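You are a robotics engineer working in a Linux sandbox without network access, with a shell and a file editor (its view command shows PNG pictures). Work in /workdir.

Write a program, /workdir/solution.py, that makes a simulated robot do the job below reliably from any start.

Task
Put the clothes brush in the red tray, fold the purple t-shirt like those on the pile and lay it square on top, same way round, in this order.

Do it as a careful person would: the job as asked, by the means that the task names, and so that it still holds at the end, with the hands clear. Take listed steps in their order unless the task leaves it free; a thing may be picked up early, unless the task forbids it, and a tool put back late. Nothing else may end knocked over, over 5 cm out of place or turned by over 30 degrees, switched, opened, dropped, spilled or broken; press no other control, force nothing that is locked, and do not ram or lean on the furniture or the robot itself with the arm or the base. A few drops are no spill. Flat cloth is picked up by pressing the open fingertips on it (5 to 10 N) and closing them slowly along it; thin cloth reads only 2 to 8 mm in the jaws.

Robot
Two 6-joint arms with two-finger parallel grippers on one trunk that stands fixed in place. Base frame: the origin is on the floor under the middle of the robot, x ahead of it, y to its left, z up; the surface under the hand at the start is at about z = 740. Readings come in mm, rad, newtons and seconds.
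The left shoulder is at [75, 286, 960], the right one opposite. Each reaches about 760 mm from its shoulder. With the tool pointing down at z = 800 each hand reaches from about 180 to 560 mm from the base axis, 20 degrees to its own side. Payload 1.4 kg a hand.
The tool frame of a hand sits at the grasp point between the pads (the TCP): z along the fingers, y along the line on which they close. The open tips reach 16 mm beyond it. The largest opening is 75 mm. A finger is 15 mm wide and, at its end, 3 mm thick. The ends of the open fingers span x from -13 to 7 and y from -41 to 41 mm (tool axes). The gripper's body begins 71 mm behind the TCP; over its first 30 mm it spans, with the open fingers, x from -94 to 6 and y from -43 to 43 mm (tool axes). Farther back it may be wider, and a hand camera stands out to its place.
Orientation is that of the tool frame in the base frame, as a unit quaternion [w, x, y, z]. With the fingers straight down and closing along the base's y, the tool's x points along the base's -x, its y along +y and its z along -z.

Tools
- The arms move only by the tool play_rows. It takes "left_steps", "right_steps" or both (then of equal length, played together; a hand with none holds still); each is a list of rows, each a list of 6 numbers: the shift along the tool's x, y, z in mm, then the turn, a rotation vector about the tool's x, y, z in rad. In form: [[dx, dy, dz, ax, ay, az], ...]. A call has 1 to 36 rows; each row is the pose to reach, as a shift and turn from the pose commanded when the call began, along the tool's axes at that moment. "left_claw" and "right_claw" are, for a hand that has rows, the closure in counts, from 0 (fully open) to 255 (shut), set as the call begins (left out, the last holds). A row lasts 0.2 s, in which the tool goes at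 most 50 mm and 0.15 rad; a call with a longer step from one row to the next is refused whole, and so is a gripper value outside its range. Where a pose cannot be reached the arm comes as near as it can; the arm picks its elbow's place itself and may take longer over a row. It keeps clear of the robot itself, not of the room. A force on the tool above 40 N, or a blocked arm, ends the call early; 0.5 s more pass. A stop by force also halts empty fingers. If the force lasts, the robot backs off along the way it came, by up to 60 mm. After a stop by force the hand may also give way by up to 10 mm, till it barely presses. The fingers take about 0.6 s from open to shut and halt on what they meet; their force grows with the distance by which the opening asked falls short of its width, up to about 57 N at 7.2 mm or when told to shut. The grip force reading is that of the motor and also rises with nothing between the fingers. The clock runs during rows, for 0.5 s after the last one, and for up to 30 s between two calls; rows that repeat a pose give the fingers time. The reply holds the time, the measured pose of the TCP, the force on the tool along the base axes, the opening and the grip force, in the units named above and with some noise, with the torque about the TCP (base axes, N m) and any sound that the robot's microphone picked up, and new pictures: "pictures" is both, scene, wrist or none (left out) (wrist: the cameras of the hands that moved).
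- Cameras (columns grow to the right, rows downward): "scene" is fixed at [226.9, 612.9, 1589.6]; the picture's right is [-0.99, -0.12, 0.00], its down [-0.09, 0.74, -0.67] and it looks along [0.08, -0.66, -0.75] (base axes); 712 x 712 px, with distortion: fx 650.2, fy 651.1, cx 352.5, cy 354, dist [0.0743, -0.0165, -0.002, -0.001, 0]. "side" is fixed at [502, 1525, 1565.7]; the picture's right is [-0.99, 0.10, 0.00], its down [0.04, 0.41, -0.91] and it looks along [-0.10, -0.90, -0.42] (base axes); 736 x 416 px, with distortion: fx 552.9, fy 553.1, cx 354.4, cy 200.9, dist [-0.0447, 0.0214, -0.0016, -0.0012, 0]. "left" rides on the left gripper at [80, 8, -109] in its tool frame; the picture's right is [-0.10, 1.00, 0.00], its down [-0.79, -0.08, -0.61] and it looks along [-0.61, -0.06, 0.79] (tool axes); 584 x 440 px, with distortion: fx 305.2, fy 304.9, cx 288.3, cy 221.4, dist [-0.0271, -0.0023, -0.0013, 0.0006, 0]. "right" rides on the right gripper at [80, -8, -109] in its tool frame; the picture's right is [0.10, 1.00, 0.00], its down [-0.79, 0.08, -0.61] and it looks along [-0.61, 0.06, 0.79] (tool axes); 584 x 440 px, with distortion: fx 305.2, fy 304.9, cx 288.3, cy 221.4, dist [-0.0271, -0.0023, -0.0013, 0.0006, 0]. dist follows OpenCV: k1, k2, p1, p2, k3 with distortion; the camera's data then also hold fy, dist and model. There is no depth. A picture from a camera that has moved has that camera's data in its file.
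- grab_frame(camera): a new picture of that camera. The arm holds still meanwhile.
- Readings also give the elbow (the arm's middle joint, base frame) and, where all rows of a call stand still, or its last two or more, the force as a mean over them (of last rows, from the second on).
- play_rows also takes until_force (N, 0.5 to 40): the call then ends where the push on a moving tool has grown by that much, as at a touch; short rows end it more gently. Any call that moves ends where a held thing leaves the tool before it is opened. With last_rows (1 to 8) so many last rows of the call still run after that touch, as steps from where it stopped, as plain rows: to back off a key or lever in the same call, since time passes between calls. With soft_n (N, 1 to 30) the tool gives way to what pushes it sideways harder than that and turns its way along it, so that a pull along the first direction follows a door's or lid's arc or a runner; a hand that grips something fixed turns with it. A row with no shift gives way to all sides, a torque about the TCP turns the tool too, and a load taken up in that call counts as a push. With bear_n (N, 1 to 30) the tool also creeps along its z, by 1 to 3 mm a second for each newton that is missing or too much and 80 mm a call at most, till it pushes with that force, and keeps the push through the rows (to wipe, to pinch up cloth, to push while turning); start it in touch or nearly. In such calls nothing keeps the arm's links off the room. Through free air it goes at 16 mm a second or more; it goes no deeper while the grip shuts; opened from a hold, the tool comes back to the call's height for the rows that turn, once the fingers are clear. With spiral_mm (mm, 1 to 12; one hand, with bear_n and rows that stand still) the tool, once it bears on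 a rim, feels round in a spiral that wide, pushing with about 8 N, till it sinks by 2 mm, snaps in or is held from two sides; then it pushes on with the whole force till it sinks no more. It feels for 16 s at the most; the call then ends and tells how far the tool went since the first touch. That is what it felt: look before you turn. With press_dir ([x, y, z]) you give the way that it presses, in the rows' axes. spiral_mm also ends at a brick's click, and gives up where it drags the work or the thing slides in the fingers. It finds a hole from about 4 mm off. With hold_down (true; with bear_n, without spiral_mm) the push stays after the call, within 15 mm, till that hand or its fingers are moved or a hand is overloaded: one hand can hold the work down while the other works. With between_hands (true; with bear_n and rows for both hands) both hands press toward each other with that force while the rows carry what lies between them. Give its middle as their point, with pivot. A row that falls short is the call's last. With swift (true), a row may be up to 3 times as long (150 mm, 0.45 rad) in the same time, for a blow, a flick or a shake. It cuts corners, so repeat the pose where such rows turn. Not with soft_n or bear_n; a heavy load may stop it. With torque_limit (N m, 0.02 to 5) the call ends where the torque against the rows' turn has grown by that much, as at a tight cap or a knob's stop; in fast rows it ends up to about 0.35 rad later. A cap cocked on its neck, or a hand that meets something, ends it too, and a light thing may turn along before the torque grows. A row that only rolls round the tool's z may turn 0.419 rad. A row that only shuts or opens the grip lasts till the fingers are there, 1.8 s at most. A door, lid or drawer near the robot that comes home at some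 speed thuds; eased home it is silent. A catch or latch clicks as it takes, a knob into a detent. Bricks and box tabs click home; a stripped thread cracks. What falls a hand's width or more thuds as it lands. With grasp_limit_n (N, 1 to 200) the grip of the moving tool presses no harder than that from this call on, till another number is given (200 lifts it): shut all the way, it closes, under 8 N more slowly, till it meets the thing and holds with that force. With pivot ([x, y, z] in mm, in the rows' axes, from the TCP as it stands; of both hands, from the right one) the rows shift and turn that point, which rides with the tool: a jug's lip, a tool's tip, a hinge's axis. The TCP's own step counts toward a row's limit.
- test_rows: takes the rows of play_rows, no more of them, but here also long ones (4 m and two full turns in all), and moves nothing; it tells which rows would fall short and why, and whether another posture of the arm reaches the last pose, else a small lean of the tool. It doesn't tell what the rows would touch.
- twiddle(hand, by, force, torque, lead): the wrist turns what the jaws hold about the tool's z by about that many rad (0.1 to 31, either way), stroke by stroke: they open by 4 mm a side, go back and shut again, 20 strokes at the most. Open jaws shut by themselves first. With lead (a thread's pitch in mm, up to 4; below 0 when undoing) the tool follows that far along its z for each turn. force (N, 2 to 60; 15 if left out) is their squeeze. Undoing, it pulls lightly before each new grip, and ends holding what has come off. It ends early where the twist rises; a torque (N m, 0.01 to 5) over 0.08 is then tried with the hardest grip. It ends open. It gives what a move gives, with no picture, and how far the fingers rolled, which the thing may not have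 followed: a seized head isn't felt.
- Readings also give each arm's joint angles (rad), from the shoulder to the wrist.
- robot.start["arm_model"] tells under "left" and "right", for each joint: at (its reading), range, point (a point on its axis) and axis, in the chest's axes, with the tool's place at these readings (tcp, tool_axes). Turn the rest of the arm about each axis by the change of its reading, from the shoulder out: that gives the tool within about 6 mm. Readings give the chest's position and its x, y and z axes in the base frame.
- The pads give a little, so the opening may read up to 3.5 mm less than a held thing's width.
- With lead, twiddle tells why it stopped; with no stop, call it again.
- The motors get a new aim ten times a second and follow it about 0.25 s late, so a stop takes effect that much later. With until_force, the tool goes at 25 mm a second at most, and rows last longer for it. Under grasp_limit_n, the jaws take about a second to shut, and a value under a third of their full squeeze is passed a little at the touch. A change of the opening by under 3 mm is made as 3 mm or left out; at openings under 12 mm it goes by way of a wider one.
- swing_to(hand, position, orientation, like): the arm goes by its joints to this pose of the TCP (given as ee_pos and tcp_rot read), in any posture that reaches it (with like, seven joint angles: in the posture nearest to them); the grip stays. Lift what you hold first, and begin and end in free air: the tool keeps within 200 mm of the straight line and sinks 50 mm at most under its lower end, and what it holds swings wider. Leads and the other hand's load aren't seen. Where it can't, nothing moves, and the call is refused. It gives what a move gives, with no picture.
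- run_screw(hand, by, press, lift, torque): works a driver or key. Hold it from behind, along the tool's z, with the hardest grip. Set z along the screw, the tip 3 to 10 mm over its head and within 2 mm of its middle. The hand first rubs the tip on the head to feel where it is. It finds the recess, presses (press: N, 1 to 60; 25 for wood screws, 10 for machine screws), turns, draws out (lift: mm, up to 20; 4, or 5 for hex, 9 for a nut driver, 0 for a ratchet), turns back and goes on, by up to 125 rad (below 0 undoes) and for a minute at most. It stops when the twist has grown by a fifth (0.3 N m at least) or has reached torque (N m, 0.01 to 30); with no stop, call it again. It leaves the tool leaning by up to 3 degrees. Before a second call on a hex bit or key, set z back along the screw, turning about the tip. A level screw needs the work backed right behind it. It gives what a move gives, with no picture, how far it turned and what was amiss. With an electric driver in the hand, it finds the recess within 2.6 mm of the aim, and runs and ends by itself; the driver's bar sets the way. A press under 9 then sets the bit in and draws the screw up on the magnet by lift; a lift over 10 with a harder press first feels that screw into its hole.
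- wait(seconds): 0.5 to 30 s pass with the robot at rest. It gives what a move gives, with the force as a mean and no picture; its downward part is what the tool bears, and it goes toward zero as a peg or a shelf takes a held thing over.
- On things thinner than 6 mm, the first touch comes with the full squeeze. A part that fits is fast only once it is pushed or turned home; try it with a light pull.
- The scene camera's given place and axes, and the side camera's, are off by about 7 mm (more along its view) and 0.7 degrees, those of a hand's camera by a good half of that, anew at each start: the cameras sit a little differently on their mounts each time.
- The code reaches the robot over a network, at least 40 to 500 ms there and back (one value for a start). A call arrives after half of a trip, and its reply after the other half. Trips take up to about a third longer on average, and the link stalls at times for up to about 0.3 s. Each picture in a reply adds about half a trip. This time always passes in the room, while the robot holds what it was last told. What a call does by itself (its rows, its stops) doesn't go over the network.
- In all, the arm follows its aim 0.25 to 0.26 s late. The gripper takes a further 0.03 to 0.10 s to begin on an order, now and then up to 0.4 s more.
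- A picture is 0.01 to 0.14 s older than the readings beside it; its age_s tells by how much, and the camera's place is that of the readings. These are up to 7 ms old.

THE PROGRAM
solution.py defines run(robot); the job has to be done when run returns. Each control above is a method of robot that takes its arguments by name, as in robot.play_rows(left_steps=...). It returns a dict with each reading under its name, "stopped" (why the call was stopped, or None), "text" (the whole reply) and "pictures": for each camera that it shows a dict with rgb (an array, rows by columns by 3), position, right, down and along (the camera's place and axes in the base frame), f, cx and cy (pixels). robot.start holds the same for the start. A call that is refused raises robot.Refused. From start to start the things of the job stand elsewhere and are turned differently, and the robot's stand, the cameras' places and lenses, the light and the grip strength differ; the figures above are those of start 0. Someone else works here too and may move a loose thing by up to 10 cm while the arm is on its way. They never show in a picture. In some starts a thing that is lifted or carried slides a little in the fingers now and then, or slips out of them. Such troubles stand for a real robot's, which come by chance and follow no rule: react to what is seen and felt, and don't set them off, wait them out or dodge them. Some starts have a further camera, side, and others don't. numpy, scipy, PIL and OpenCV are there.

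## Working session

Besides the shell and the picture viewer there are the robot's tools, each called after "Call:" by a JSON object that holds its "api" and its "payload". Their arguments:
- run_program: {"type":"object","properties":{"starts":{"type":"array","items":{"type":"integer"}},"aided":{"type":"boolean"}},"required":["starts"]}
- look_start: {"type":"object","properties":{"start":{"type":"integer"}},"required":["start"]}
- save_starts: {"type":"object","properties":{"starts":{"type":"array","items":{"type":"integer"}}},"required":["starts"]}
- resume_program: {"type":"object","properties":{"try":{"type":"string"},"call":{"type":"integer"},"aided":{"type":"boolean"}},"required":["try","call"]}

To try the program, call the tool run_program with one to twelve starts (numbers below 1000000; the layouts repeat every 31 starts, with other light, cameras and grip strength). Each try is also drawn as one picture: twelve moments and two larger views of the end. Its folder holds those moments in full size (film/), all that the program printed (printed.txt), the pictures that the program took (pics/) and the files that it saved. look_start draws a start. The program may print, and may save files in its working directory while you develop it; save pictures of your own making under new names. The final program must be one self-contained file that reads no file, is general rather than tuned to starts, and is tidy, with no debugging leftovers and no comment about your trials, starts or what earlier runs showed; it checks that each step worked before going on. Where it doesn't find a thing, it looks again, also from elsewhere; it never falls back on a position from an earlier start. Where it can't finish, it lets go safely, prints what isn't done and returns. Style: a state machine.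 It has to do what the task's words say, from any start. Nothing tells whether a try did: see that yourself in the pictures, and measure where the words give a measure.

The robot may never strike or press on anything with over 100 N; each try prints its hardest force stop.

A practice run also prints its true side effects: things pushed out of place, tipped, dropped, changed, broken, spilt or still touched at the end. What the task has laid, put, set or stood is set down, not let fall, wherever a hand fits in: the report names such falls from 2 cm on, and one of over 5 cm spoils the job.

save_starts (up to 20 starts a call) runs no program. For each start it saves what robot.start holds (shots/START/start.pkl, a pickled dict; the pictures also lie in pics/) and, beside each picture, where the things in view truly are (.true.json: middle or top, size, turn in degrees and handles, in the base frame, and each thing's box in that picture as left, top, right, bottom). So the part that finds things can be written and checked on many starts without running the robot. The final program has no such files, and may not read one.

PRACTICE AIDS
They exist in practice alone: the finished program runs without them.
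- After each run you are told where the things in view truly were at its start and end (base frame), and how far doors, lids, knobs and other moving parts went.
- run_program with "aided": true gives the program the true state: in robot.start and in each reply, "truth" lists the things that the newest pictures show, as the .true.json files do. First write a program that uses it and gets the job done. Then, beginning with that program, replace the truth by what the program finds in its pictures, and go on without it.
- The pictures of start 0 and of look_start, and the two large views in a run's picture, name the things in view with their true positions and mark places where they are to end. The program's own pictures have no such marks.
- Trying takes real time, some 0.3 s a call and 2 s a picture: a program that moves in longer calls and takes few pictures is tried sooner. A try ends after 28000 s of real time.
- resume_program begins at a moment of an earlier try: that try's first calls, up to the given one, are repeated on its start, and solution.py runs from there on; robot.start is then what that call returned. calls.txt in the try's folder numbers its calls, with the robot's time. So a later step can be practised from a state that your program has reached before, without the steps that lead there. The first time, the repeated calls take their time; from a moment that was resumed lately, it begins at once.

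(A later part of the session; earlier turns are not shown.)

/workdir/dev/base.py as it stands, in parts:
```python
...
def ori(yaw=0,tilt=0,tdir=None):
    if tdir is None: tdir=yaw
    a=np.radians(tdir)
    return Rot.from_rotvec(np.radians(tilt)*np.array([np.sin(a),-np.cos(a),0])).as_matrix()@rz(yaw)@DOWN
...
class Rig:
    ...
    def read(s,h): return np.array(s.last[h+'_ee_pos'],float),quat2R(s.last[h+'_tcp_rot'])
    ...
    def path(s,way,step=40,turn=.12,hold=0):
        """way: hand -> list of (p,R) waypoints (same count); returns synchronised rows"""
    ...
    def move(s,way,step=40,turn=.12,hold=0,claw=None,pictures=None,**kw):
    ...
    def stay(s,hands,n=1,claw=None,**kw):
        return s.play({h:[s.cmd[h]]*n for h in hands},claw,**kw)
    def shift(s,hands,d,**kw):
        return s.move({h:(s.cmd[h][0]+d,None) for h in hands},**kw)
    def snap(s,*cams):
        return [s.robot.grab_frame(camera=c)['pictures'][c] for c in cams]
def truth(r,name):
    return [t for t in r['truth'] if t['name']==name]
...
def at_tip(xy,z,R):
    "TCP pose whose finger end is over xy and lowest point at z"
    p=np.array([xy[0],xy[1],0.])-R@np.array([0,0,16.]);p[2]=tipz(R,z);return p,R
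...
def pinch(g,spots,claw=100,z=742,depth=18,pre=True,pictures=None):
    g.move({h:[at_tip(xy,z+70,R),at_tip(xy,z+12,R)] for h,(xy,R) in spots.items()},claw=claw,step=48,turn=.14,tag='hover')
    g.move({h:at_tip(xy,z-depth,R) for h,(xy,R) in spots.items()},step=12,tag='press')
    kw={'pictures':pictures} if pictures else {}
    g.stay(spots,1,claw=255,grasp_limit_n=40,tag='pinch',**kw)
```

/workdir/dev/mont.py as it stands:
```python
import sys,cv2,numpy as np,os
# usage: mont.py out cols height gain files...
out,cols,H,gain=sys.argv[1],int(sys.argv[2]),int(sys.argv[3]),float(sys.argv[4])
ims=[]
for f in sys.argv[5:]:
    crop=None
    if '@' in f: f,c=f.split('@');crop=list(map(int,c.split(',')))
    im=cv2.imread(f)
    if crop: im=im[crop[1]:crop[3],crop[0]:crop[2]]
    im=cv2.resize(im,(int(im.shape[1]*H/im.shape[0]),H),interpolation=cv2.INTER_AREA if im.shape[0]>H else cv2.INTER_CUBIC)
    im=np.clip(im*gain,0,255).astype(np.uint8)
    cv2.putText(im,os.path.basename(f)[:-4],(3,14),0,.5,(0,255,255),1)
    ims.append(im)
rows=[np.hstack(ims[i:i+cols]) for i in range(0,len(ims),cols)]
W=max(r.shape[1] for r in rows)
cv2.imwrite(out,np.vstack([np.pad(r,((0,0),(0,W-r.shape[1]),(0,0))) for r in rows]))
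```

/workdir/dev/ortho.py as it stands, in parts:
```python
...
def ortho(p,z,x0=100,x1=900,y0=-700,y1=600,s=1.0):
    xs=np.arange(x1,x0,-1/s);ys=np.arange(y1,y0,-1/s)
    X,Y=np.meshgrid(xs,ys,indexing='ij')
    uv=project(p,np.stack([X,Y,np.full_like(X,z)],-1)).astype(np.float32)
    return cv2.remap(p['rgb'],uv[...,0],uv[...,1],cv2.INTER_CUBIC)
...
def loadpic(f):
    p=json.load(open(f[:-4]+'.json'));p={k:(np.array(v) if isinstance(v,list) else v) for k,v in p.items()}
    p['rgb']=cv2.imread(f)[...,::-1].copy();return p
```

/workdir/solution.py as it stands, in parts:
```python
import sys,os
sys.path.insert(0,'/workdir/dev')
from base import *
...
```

```bash
cd /workdir; for s in 0 31 62; do grep -A2 -E "pinch|press" runs/005_start$s/printed.txt | cut -c1-130 | grep -v "^--" | head -12; grep -E "reach" runs/005_start$s/printed.txt; done; ls runs/005_start0/pics | grep png | tr '\n' ' '
cat > dev/om.py <<'E'
import sys;sys.path.insert(0,'/workdir/dev')
from ortho import *
import os
# om.py out cols scale x0,x1,y0,y1,z files
out,cols,s=sys.argv[1],int(sys.argv[2]),float(sys.argv[3]);x0,x1,y0,y1,z=map(float,sys.argv[4].split(','))
ims=[]
for f in sys.argv[5:]:
    im=ortho(loadpic(f),z,x0,x1,y0,y1,s)[...,::-1].astype(np.float32)
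    im=np.clip(im*200/np.percentile(im,90),0,255).astype(np.uint8).copy()
    for x in range(0,1000,100):
        for y in range(-800,700,100): cv2.drawMarker(im,(int((y1-y)*s),int((x1-x)*s)),(0,200,0),0,5)
    cv2.putText(im,f.split('/')[-3]+' '+os.path.basename(f)[:-4],(3,14),0,.45,(0,0,255),1);ims.append(im)
while len(ims)%cols:ims.append(ims[0]*0)
cv2.imwrite(out,np.vstack([np.hstack(ims[i:i+cols]) for i in range(0,len(ims),cols)]))
E
F=""; for s in 0 31 62; do for n in 010 020 030; do F="$F runs/005_start$s/pics/${n}_scene.png"; done; done;  python3 dev/om.py view/a.png 3 0.75 150,730,-300,300,748 $F
```

```text
[3] press t=7.3 real=9.7 stop=None
    left pos [638.2  67.1 757. ] err [ 8.3 -3.6 16.1] rot [-0.7 -1.8 -0. ] F [-5.9  2.   4.7] w 46.1 0.0
    right pos [224.5  74.3 760.8] err [ 4.7 14.1 19.3] rot [ 2.5 -1.1  0. ] F [-1.7 -3.4 10.2] w 46.1 0.2
[4] pinch t=10.1 real=30.0 stop=None
    left pos [640.5  63.7 757.2] err [10.6 -7.  16.3] rot [-1.5 -2.5 -0.7] F [-2.1  1.1  2.7] w 3.1 35.6
    right pos [226.2  80.3 760. ] err [ 6.4 20.1 18.5] rot [ 4.  -1.4  0.3] F [ 0.6 -0.6  5.8] w 2.9 35.7
[12] press t=34.0 real=14.0 stop=None
    right pos [637.7 -96.  755.4] err [ 7.1  4.9 14.2] rot [ 0.8 -1.7  0.2] F [-3.3 -2.5  2.8] w 46.1 0.2
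    left pos [ 223.5 -100.5  757.7] err [ 3.7 -9.3 16.2] rot [-3.  -1.4 -0.4] F [-1.   2.1  6.5] w 45.1 0.1
[13] pinch t=36.7 real=25.0 stop=None
    right pos [638.6 -94.2 755.6] err [ 8.   6.7 14.4] rot [ 1.1 -2.1  0.1] F [4.4 0.4 2.2] w 2.6 35.2
    left pos [ 229.8 -104.8  757.6] err [ 10.  -13.6  16.1] rot [-3.9 -2.7 -0.2] F [0.4 0.9 6.3] w 3.8 36.8
    > right hand out of reach, approached as far as the arm can: row 7 (row 7: the arm would meet the robot's body; short by 24.0 mm and 0.0 rad)
[3] press t=7.8 real=10.3 stop=None
    left pos [638.8  67.4 756.8] err [ 8.9 -3.3 15.9] rot [-0.8 -2.2  0.2] F [-9.2  4.   5. ] w 32.5 0.1
    right pos [226.5  78.5 760.2] err [ 6.7 18.3 18.7] rot [ 3.8 -1.6  0.1] F [-2.  -2.5  9.7] w 32.8 0.6
[4] pinch t=13.8 real=52.2 stop=None
    left pos [640.3  65.2 757.3] err [10.4 -5.5 16.4] rot [-1.2 -2.7 -0.3] F [-1.2  0.3  2.8] w 2.5 36.2
    right pos [225.5  80.1 759.1] err [ 5.7 19.9 17.6] rot [ 4.5 -1.3  0.1] F [-1.6 -2.4  8.5] w 0.0 7.5
[12] press t=38.6 real=6.4 stop=None
    right pos [ 637.3 -111.2  754.8] err [ 6.8  1.6 13.6] rot [ 0.8 -2.1 -0.4] F [-3.7 -0.7  2.9] w 31.9 0.1
    left pos [ 220.9 -102.5  756.3] err [ 1.1  0.7 14.8] rot [-0.4 -0.5 -0.1] F [-2.6  8.1 12.7] w 32.5 0.1
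[13] pinch t=41.3 real=20.9 stop=None
    right pos [ 638.5 -109.9  755.1] err [ 8.   2.9 13.9] rot [ 0.9 -2.3 -0.3] F [-0.6 -1.1  2.5] w 2.2 34.9
    left pos [ 224.7 -106.9  756.4] err [ 4.9 -3.7 14.9] rot [-1.2 -1.1  0.2] F [-0.8  4.   9.9] w 0.0 43.9
    > right hand out of reach, approached as far as the arm can: row 7 (row 7: the arm would meet the robot's body; short by 28.0 mm and 0.0 rad)
[3] press t=7.5 real=12.1 stop=None
    left pos [640.1  68.3 756.8] err [10.2 -2.4 15.9] rot [-0.8 -2.   0.1] F [-9.3  4.   5.2] w 23.9 0.0
    right pos [227.8  76.4 760. ] err [ 8.  16.2 18.5] rot [ 3.  -1.3  0.1] F [-1.9 -4.4 10.7] w 23.4 0.1
[4] pinch t=13.4 real=46.2 stop=None
    left pos [641.3  65.1 757.2] err [11.4 -5.6 16.3] rot [-1.3 -2.6 -0.3] F [-0.2  0.2  3.2] w 1.9 34.1
    right pos [228.   81.  759.5] err [ 8.2 20.8 18. ] rot [ 3.6 -1.4  0.2] F [-0.9 -3.   8.8] w 0.0 21.1
[12] press t=36.9 real=8.4 stop=None
    right pos [ 638.3 -111.5  755.2] err [ 7.4  7.1 13.9] rot [ 0.7 -1.5 -0.1] F [-8.4 -3.   3.1] w 24.0 0.0
    left pos [ 217.2 -108.1  756.3] err [-2.6  1.1 14.8] rot [-0.2  0.2 -0.5] F [-1.6  4.4 12.4] w 23.8 0.0
[13] pinch t=39.0 real=15.5 stop=None
    right pos [ 640.8 -110.1  755.7] err [ 9.9  8.5 14.4] rot [ 0.9 -2.2  0. ] F [ 1.5 -0.1  2.2] w 1.2 35.0
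    left pos [ 222.3 -111.3  756.2] err [ 2.5 -2.1 14.7] rot [-0.9 -0.9 -0.2] F [-1.5  4.  10.4] w 0.0 41.3
    > right hand out of reach, approached as far as the arm can: row 7 (row 7: the arm would meet the robot's body; short by 26.0 mm and 0.0 rad)
000_left.png 000_right.png 000_scene.png 000_side.png 006_scene.png 007_side.png 012_scene.png 018_scene.png 019_side.png 024_scene.png 029_left.png 029_right.png 029_scene.png 030_left.png 030_right.png 030_scene.png 031_side.png 032_left.png 032_right.png 032_scene.png 036_scene.png Traceback (most recent call last):
  File "/workdir/dev/om.py", line 8, in <module>
    im=ortho(loadpic(f),z,x0,x1,y0,y1,s)[...,::-1].astype(np.float32)
             ~~~~~~~^^^
  File "/workdir/dev/ortho.py", line 25, in loadpic
    p=json.load(open(f[:-4]+'.json'));p={k:(np.array(v) if isinstance(v,list) else v) for k,v in p.items()}
                ~~~~^^^^^^^^^^^^^^^^
FileNotFoundError: [Errno 2] No such file or directory: 'runs/005_start0/pics/010_scene.json'
```

View /workdir/view/a.png

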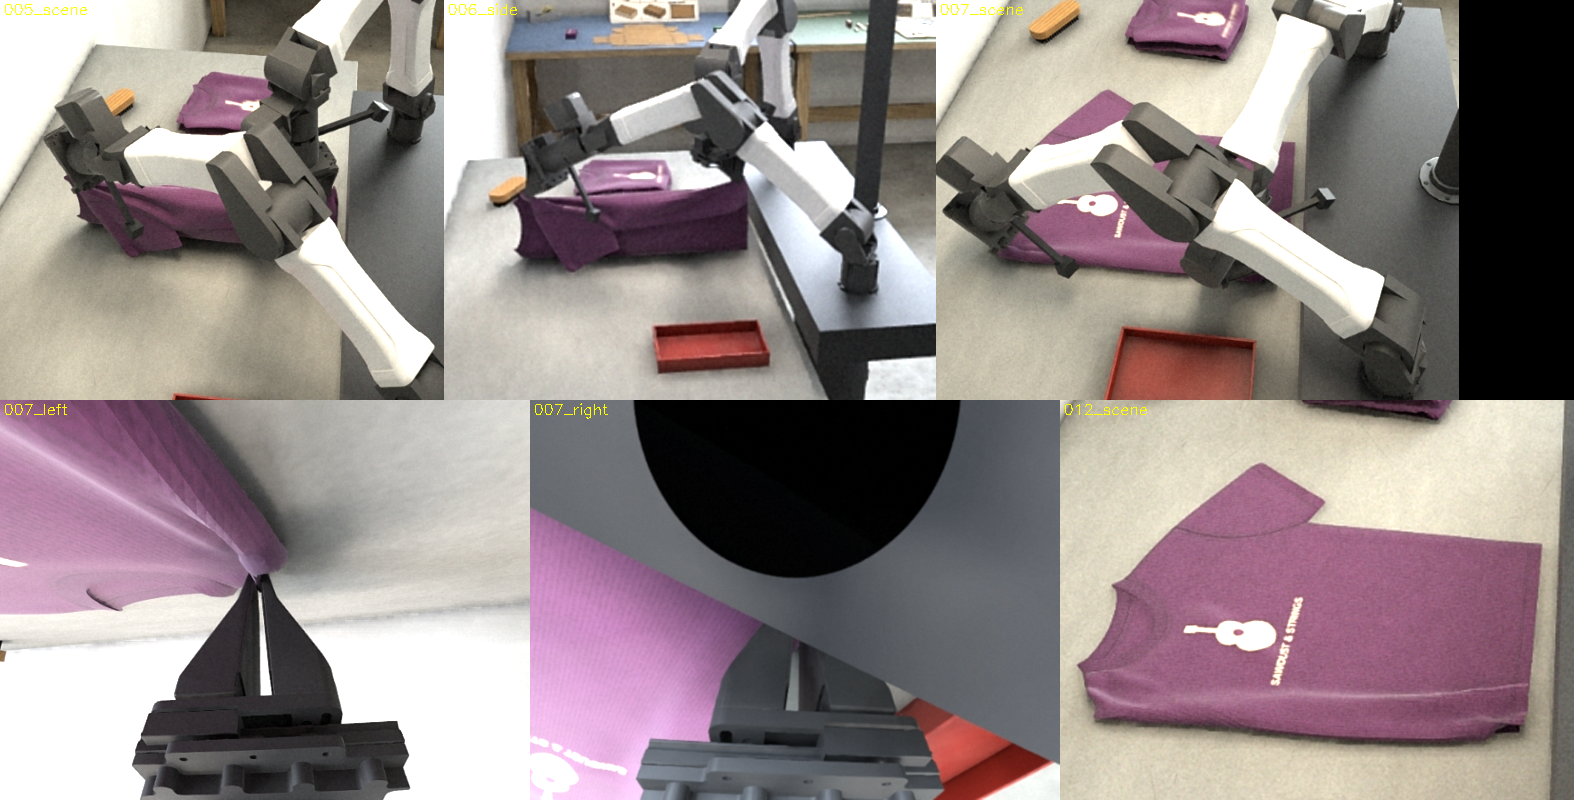

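```bash
cd /workdir; P=runs/005_start0/pics; python3 dev/om.py view/b.png 3 0.85 150,730,-300,300,748 $P/012_scene.png $P/024_scene.png $P/036_scene.png;  python3 dev/mont.py view/c.png 4 300 1.5 $P/007_side.png@200,60,520,320 $P/019_side.png@200,60,520,320 $P/031_side.png@200,40,520,300 $P/030_scene.png@0,100,500,550 $P/029_left.png $P/030_left.png $P/032_left.png $P/032_right.png; python3 -c "
import cv2,numpy as np
a=cv2.imread('view/b.png');b=cv2.imread('view/c.png');W=max(a.shape[1],b.shape[1])
cv2.imwrite('view/a.png',np.vstack([np.pad(r,((0,0),(0,W-r.shape[1]),(0,0))) for r in (a,b)]))"; grep "centre" runs/005_start0/printed.txt | sed 's/.*top_z/top_z/'; grep -B3 "out of reach" runs/005_start0/printed.txt
```

```text
top_z': 765.0, 'own_corners': [[229.0, 151.0, 742.0], [195.0, -186.0, 743.0], [586.0, -269.0, 742.0], [567.0, -19.0, 741.0]], 'lies_open': 0.83, 'neck': [669.0, 9.0, 742.0]}]
top_z': 766.0, 'own_corners': [[222.0, 155.0, 742.0], [197.0, -94.0, 742.0], [578.0, 29.0, 745.0], [560.0, -36.0, 742.0]], 'lies_open': 0.6, 'neck': [659.0, 7.0, 742.0]}]
top_z': 779.0, 'own_corners': [[506.0, 158.0, 752.0], [491.0, -95.0, 744.0], [493.0, -37.0, 745.0], [465.0, 38.0, 745.0]], 'lies_open': 0.35, 'neck': [517.0, 16.0, 744.0]}]
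[2] hover t=4.9 real=2.8 stop=None
    left pos [629.8  72.6 801.8] err [-0.1  1.9 30.9] rot [0.2 0.1 0.6] F [1.1 0.5 1.3] w 46.1 0.0
    right pos [221.2  59.3 825.5] err [ 1.4 -0.9 54. ] rot [-0.1  0.1 -0.2] F [-0.5 -1.9  0. ] w 46.1 0.0
    > right hand out of reach, approached as far as the arm can: row 7 (row 7: the arm would meet the robot's body; short by 24.0 mm and 0.0 rad)
```

View /workdir/view/a.png

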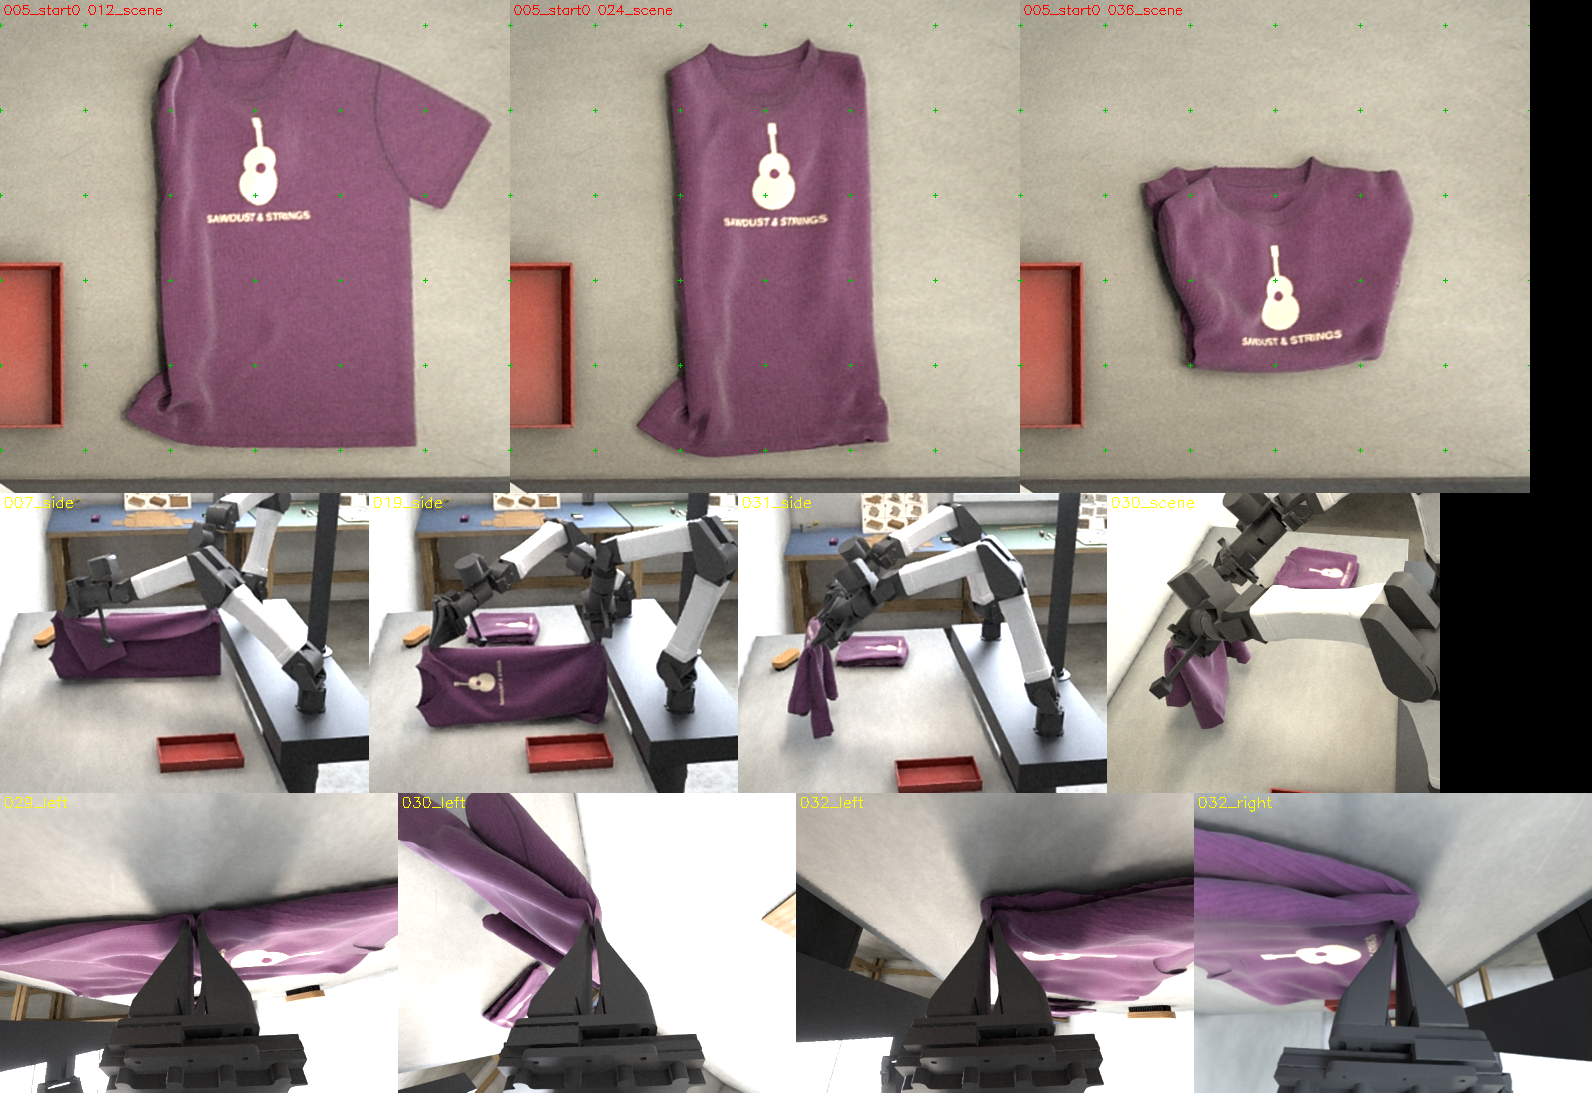

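```bash
cd /workdir; cat >> dev/base.py <<'E'
import builtins,fcntl
def quiet():
    "send the step log to log.txt instead of stdout"
    f=open('log.txt','w',buffering=1)
    globals()['print']=lambda *a,**k:builtins.print(*a,file=f,**k)
    return globals()['print']
def variant():
    with open('/workdir/dev/counter','r+') as f:
        fcntl.flock(f,fcntl.LOCK_EX);v=int(f.read());f.seek(0);f.write(str(v+1));f.truncate()
    return v
def brief(r):
    t=truth(r,'purple t-shirt')
    return {k:t[0][k] for k in ('own_corners','neck','top_z')} if t else None
E
echo 0 > dev/counter; tail -3 runs/005_start0/calls.txt
cat > solution.py <<'E'
import sys,os
sys.path.insert(0,'/workdir/dev')
from base import *
H='right'
def go(g,pts,**kw):
    return g.move({H:[at_tip(p[:2],p[2],R) for p,R in pts]},**kw)
def look(g): g.snap('scene','side')
def run(robot):
    log=quiet();g=Rig(robot);V=variant();print('variant',V)
    g.move({H:([350,-250,950],ori(0,0))},step=48,turn=.14)
    if V==0:
        R=ori(0)
        pinch(g,{H:(np.array([410,-112]),R)},30,z=745,pictures='wrist')
        go(g,[((410,-120,790),R),((410,-200,815),R),((412,-330,830),R)],step=25,pictures='both');g.snap('side')
        go(g,[((415,-450,825),ori(-6)),((417,-570,800),ori(-6))],step=25,pictures='both')
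    if V==1:
        R=ori(90,0)
        pinch(g,{H:(np.array([315,0]),R)},30,z=745,pictures='wrist')
        go(g,[((315,0,830),R)],step=25,pictures='both');g.snap('side')
        go(g,[((420,-50,1030),ori(90,35,0))],step=25,pictures='both');g.snap('side')
        go(g,[((570,-490,1060),ori(84,50,-10)),((540,-488,1020),ori(84,45,-10)),((325,-466,810),ori(84,10,-10)),((310,-464,795),ori(84,10,-10))],step=25,pictures='both')
    if V==2:
        R=ori(-45+90)
        pinch(g,{H:(np.array([318,-92]),ori(-35))},60,z=745,pictures='wrist')
        R=ori(-35)
        go(g,[((318,-100,790),R),((360,-200,820),R),((400,-330,840),R)],step=25,pictures='both');g.snap('side')
        go(g,[((380,-450,830),R),((305,-555,800),R)],step=25,pictures='both')
    g.stay([H],1,claw=60)
    g.shift([H],[0,0,80])
    g.move({H:(np.array([260,-470,1020]),ori(0,10))},step=48,turn=.14,pictures='both');g.snap('side')
    print(brief(g.last))
E
```

```text
28 73.3 s play_rows
29 76.8 s play_rows
30 79.2 s play_rows
```

Call:
{"api": "resume_program", "payload": {"try": "005_start0", "call": 30, "aided": true}}

```text
start 0: the program ran to its end; ended at 101 s after 11 calls; force stops 0; side effects: none; picture: runs/006_start0/film.png
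truly, at the start (base frame, mm): clothes brush middle [711.0, -438.0, 757.0], turned -27.0 degrees; red tray top [315.0, 295.0, 744.0], turned -90.0 degrees; purple t-shirt middle [444.0, -40.0, 742.0], its own corners (two of the hem, then the upper outer ends) [[184.0, 142.0, 742.0], [184.0, -222.0, 743.0], [571.0, -315.0, 743.0], [571.0, 234.0, 743.0]], the middle of its top edge [668.0, -40.0, 742.0], 100% lying open; folded purple t-shirt middle [428.0, -477.0, 771.0], turned -96.0 degrees; folded purple t-shirt middle [425.0, -478.0, 750.0], turned -99.0 degrees; red tray middle [315.0, 295.0, 754.0], turned -90.0 degrees
truly, at the end (base frame, mm): clothes brush middle [711.0, -438.0, 757.0], turned -27.0 degrees; red tray top [315.0, 295.0, 744.0], turned -90.0 degrees; purple t-shirt middle [414.0, -472.0, 789.0], its own corners (two of the hem, then the upper outer ends) [[524.0, -332.0, 752.0], [495.0, -575.0, 783.0], [496.0, -522.0, 788.0], [475.0, -435.0, 786.0]], the middle of its top edge [527.0, -473.0, 786.0], 33% lying open; folded purple t-shirt middle [428.0, -486.0, 771.0], turned -95.0 degrees; folded purple t-shirt middle [425.0, -483.0, 750.0], turned -98.0 degrees; red tray middle [315.0, 295.0, 754.0], turned -90.0 degrees
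variant 0
{'own_corners': [[524.0, -332.0, 752.0], [495.0, -575.0, 783.0], [496.0, -522.0, 788.0], [475.0, -435.0, 786.0]], 'neck': [527.0, -473.0, 786.0], 'top_z': 826.0}
```

Call:
{"api": "resume_program", "payload": {"try": "005_start0", "call": 30, "aided": true}}

```text
start 0: the program ran to its end; ended at 110 s after 13 calls; force stops 0; side effects: none; picture: runs/007_start0/film.png
truly, at the start (base frame, mm): clothes brush middle [711.0, -438.0, 757.0], turned -27.0 degrees; red tray top [315.0, 295.0, 744.0], turned -90.0 degrees; purple t-shirt middle [444.0, -40.0, 742.0], its own corners (two of the hem, then the upper outer ends) [[184.0, 142.0, 742.0], [184.0, -222.0, 743.0], [571.0, -315.0, 743.0], [571.0, 234.0, 743.0]], the middle of its top edge [668.0, -40.0, 742.0], 100% lying open; folded purple t-shirt middle [428.0, -477.0, 771.0], turned -96.0 degrees; folded purple t-shirt middle [425.0, -478.0, 750.0], turned -99.0 degrees; red tray middle [315.0, 295.0, 754.0], turned -90.0 degrees
truly, at the end (base frame, mm): clothes brush middle [711.0, -438.0, 757.0], turned -27.0 degrees; red tray top [315.0, 295.0, 744.0], turned -90.0 degrees; purple t-shirt middle [404.0, -480.0, 801.0], its own corners (two of the hem, then the upper outer ends) [[534.0, -443.0, 783.0], [507.0, -548.0, 783.0], [502.0, -521.0, 800.0], [457.0, -474.0, 803.0]], the middle of its top edge [489.0, -496.0, 801.0], 25% lying open; folded purple t-shirt middle [428.0, -477.0, 771.0], turned -96.0 degrees; folded purple t-shirt middle [425.0, -478.0, 750.0], turned -99.0 degrees; red tray middle [315.0, 295.0, 754.0], turned -90.0 degrees
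variant 1
{'own_corners': [[534.0, -443.0, 783.0], [507.0, -548.0, 783.0], [502.0, -521.0, 800.0], [457.0, -474.0, 803.0]], 'neck': [489.0, -496.0, 801.0], 'top_z': 832.0}
```

Call:
{"api": "resume_program", "payload": {"try": "005_start0", "call": 30, "aided": true}}

```text
start 0: the program ran to its end; ended at 101 s after 11 calls; force stops 0; side effects: none; picture: runs/008_start0/film.png
truly, at the start (base frame, mm): clothes brush middle [711.0, -438.0, 757.0], turned -27.0 degrees; red tray top [315.0, 295.0, 744.0], turned -90.0 degrees; purple t-shirt middle [444.0, -40.0, 742.0], its own corners (two of the hem, then the upper outer ends) [[184.0, 142.0, 742.0], [184.0, -222.0, 743.0], [571.0, -315.0, 743.0], [571.0, 234.0, 743.0]], the middle of its top edge [668.0, -40.0, 742.0], 100% lying open; folded purple t-shirt middle [428.0, -477.0, 771.0], turned -96.0 degrees; folded purple t-shirt middle [425.0, -478.0, 750.0], turned -99.0 degrees; red tray middle [315.0, 295.0, 754.0], turned -90.0 degrees
truly, at the end (base frame, mm): clothes brush middle [711.0, -438.0, 757.0], turned -27.0 degrees; red tray top [315.0, 295.0, 744.0], turned -90.0 degrees; purple t-shirt middle [355.0, -453.0, 783.0], its own corners (two of the hem, then the upper outer ends) [[431.0, -289.0, 742.0], [428.0, -443.0, 783.0], [435.0, -471.0, 798.0], [408.0, -398.0, 787.0]], the middle of its top edge [463.0, -432.0, 788.0], 30% lying open; folded purple t-shirt middle [428.0, -477.0, 771.0], turned -96.0 degrees; folded purple t-shirt middle [425.0, -478.0, 750.0], turned -99.0 degrees; red tray middle [315.0, 295.0, 754.0], turned -90.0 degrees
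variant 2
{'own_corners': [[431.0, -289.0, 742.0], [428.0, -443.0, 783.0], [435.0, -471.0, 798.0], [408.0, -398.0, 787.0]], 'neck': [463.0, -432.0, 788.0], 'top_z': 816.0}
```

```bash
cd /workdir; ls; ls runs; ls runs/006_start0 runs/006_start0/pics; cat dev/base.py; cat solution.py
```

```text
dev
pics
runs
shots
solution.py
start0
view
003_start0
004_start0
004_start31
005_start0
005_start31
005_start62
006_start0
007_start0
008_start0
runs/006_start0:
calls.txt
film
film.png
log.txt
pics
printed.txt
solution.py

runs/006_start0/pics:
043_scene.json
043_scene.png
048_right.json
048_right.png
049_right.json
049_right.png
049_scene.json
049_scene.png
050_side.json
050_side.png
051_right.json
051_right.png
051_scene.json
051_scene.png
054_right.json
054_right.png
054_scene.json
054_scene.png
055_side.json
055_side.png
import time
import numpy as np, cv2
from scipy.spatial.transform import Rotation as Rot, Slerp
HANDS=('left','right')
DOWN=np.diag([-1.,1,-1])
BASE={'left':np.array([60.,300]),'right':np.array([60.,-300])}
def rz(a): return Rot.from_euler('z',a,degrees=True).as_matrix()
def ori(yaw=0,tilt=0,tdir=None):
    if tdir is None: tdir=yaw
    a=np.radians(tdir)
    return Rot.from_rotvec(np.radians(tilt)*np.array([np.sin(a),-np.cos(a),0])).as_matrix()@rz(yaw)@DOWN
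def quat2R(q): return Rot.from_quat([q[1],q[2],q[3],q[0]]).as_matrix()
def ik(hand,p,R):
    """returns (margin, q): margin>0 reachable (mm / deg)"""
    p=np.asarray(p,float)
    W=p-44.1*R[:,0]-166.4*R[:,2]
    d=W[:2]-BASE[hand];az=np.arctan2(d[1],d[0]);r=np.hypot(*d)
    e=np.array([np.cos(az),np.sin(az),0]);n=np.array([-e[1],e[0],0])
    z=R[:,2];u=z-n*(z@n);nu=np.linalg.norm(u);u/=max(nu,1e-9)
    a=r-20-73.9*(u@e);b=W[2]-960-73.9*u[2]
    L=np.hypot(a,b);l1,l2=264.,252.2
    reach=l1+l2-L
    c=np.clip((l1*l1+l2*l2-L*L)/(2*l1*l2),-1,1);inner=np.arccos(c)
    up=np.arctan2(b,a)+np.arccos(np.clip((l1*l1+L*L-l2*l2)/(2*l1*L),-1,1))
    q2=np.pi/2-up
    fore=up-(np.pi-inner)-0.2402
    q3=fore-up+np.pi
    q4=fore-np.arctan2(u[2],u@e)
    q5=np.arcsin(np.clip(z@n,-1,1))
    k=np.cross(u,n)   # j5 axis, outward
    q6=np.arctan2(np.cross(k,-R[:,0])@-z,k@-R[:,0])
    m=min(reach,*(np.degrees(v) for v in (2.059-q2,q2+1.536,q3-.035,3.054-q3,1.536-abs(q4),1.536-abs(q5),2.059-abs(q6))))
    return m,np.array([az,q2,q3,q4,q5,q6]),reach
class Rig:
    def __init__(s,robot):
        s.robot=robot;s.last=robot.start;s.cmd={h:s.read(h) for h in HANDS};s.n=0;s.verbose=True
    def read(s,h): return np.array(s.last[h+'_ee_pos'],float),quat2R(s.last[h+'_tcp_rot'])
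    def force(s,h): return np.array(s.last[h+'_contact_force'])
    def width(s,h): return s.last[h+'_gripper_width']
    def play(s,poses,claw=None,tag='',**kw):
        for h,ps in poses.items():
            p0,R0=s.cmd[h]
            kw[h+'_steps']=[[*map(float,R0.T@(p-p0)),*map(float,Rot.from_matrix(R0.T@R).as_rotvec())] for p,R in ps]
            if claw is not None:
                c=claw.get(h) if isinstance(claw,dict) else claw
                if c is not None: kw[h+'_claw']=int(c)
        t=time.time()
        r=s.last=s.robot.play_rows(**kw);s.n+=1
        for h,ps in poses.items():
            s.cmd[h]=ps[-1]
            if r['stopped'] or 'out of reach' in r['text']: s.cmd[h]=s.read(h)
        if s.verbose:
            print(f'[{s.n}] {tag} t={r["t"]} real={time.time()-t:.1f} stop={r["stopped"]}')
            for h,ps in poses.items():
                p,R=s.read(h)
                print('   ',h,'pos',np.round(p,1),'err',np.round(p-ps[-1][0],1),'rot',np.round(np.degrees(Rot.from_matrix(R@ps[-1][1].T).as_rotvec()),1),'F',s.force(h),'w',s.width(h),r[h+'_grasp_force'])
            for l in r['text'].split('\n'):
                if not l.startswith(('t:','left_','right_','chest')) and l.strip() and 'joints allow' not in l: print('    >',l)
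        return r
    def path(s,way,step=40,turn=.12,hold=0):
        """way: hand -> list of (p,R) waypoints (same count); returns synchronised rows"""
        out={h:[] for h in way};cur={h:s.cmd[h] for h in way}
        for i in range(len(next(iter(way.values())))):
            n=1
            for h in way:
                p,R=way[h][i];R=cur[h][1] if R is None else R
                n=max(n,int(np.ceil(max(np.linalg.norm(np.array(p)-cur[h][0])/step,Rot.from_matrix(cur[h][1].T@R).magnitude()/turn)-1e-6)))
            for h in way:
                p,R=way[h][i];p=np.array(p,float);p0,R0=cur[h];R=R0 if R is None else R
                v=Rot.from_matrix(R0.T@R).as_rotvec()
                out[h]+=[(p0+(p-p0)*k/n,R0@Rot.from_rotvec(v*k/n).as_matrix()) for k in range(1,n+1)]
                cur[h]=(p,R)
        for h in way: out[h]+=[out[h][-1]]*hold
        return out
    def move(s,way,step=40,turn=.12,hold=0,claw=None,pictures=None,**kw):
        way={h:(w if isinstance(w,list) else [w]) for h,w in way.items()}
        rows=s.path(way,step,turn,hold);n=len(next(iter(rows.values())))
        for a in range(0,n,36):
            k=dict(kw)
            if pictures and a+36>=n:k['pictures']=pictures
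            r=s.play({h:v[a:a+36] for h,v in rows.items()},claw if a==0 else None,**k)
            if r['stopped'] or 'out of reach' in r['text']:break
        return r
    def stay(s,hands,n=1,claw=None,**kw):
        return s.play({h:[s.cmd[h]]*n for h in hands},claw,**kw)
    def shift(s,hands,d,**kw):
        return s.move({h:(s.cmd[h][0]+d,None) for h in hands},**kw)
    def snap(s,*cams):
        return [s.robot.grab_frame(camera=c)['pictures'][c] for c in cams]
def truth(r,name):
    return [t for t in r['truth'] if t['name']==name]
import os
def startno(): return int(os.getcwd().split('start')[-1].split('_')[0])
def azim(h,p): return np.degrees(np.arctan2(p[1]-BASE[h][1],p[0]-BASE[h][0]))
def least_tilt(h,p,yaw,lo=0,margin=12):
    for t in range(lo,91,2):
        m,q,reach=ik(h,p,ori(yaw,t))
        if m>3 and reach>margin: return t
    print('UNREACHABLE',h,p,yaw);return 80
def tipz(R,z):
    "TCP height with the lowest finger point at z"
    return z-min((R@np.array([x,0,16.]))[2] for x in (-7,7))
def at_tip(xy,z,R):
    "TCP pose whose finger end is over xy and lowest point at z"
    p=np.array([xy[0],xy[1],0.])-R@np.array([0,0,16.]);p[2]=tipz(R,z);return p,R
def park(g,**kw):
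    return g.move({'left':([200,560,1000],ori(60,10)),'right':([200,-560,1000],ori(-60,10))},step=48,turn=.14,**kw)
def pinch(g,spots,claw=100,z=742,depth=18,pre=True,pictures=None):
    g.move({h:[at_tip(xy,z+70,R),at_tip(xy,z+12,R)] for h,(xy,R) in spots.items()},claw=claw,step=48,turn=.14,tag='hover')
    g.move({h:at_tip(xy,z-depth,R) for h,(xy,R) in spots.items()},step=12,tag='press')
    kw={'pictures':pictures} if pictures else {}
    g.stay(spots,1,claw=255,grasp_limit_n=40,tag='pinch',**kw)
import builtins,fcntl
def quiet():
    "send the step log to log.txt instead of stdout"
    f=open('log.txt','w',buffering=1)
    globals()['print']=lambda *a,**k:builtins.print(*a,file=f,**k)
    return globals()['print']
def variant():
    with open('/workdir/dev/counter','r+') as f:
        fcntl.flock(f,fcntl.LOCK_EX);v=int(f.read());f.seek(0);f.write(str(v+1));f.truncate()
    return v
def brief(r):
    t=truth(r,'purple t-shirt')
    return {k:t[0][k] for k in ('own_corners','neck','top_z')} if t else None
import sys,os
sys.path.insert(0,'/workdir/dev')
from base import *
H='right'
def go(g,pts,**kw):
    return g.move({H:[at_tip(p[:2],p[2],R) for p,R in pts]},**kw)
def look(g): g.snap('scene','side')
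def run(robot):
    log=quiet();g=Rig(robot);V=variant();print('variant',V)
    g.move({H:([350,-250,950],ori(0,0))},step=48,turn=.14)
    if V==0:
        R=ori(0)
        pinch(g,{H:(np.array([410,-112]),R)},30,z=745,pictures='wrist')
        go(g,[((410,-120,790),R),((410,-200,815),R),((412,-330,830),R)],step=25,pictures='both');g.snap('side')
        go(g,[((415,-450,825),ori(-6)),((417,-570,800),ori(-6))],step=25,pictures='both')
    if V==1:
        R=ori(90,0)
        pinch(g,{H:(np.array([315,0]),R)},30,z=745,pictures='wrist')
        go(g,[((315,0,830),R)],step=25,pictures='both');g.snap('side')
        go(g,[((420,-50,1030),ori(90,35,0))],step=25,pictures='both');g.snap('side')
        go(g,[((570,-490,1060),ori(84,50,-10)),((540,-488,1020),ori(84,45,-10)),((325,-466,810),ori(84,10,-10)),((310,-464,795),ori(84,10,-10))],step=25,pictures='both')
    if V==2:
        R=ori(-45+90)
        pinch(g,{H:(np.array([318,-92]),ori(-35))},60,z=745,pictures='wrist')
        R=ori(-35)
        go(g,[((318,-100,790),R),((360,-200,820),R),((400,-330,840),R)],step=25,pictures='both');g.snap('side')
        go(g,[((380,-450,830),R),((305,-555,800),R)],step=25,pictures='both')
    g.stay([H],1,claw=60)
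    g.shift([H],[0,0,80])
    g.move({H:(np.array([260,-470,1020]),ori(0,10))},step=48,turn=.14,pictures='both');g.snap('side')
    print(brief(g.last))
```

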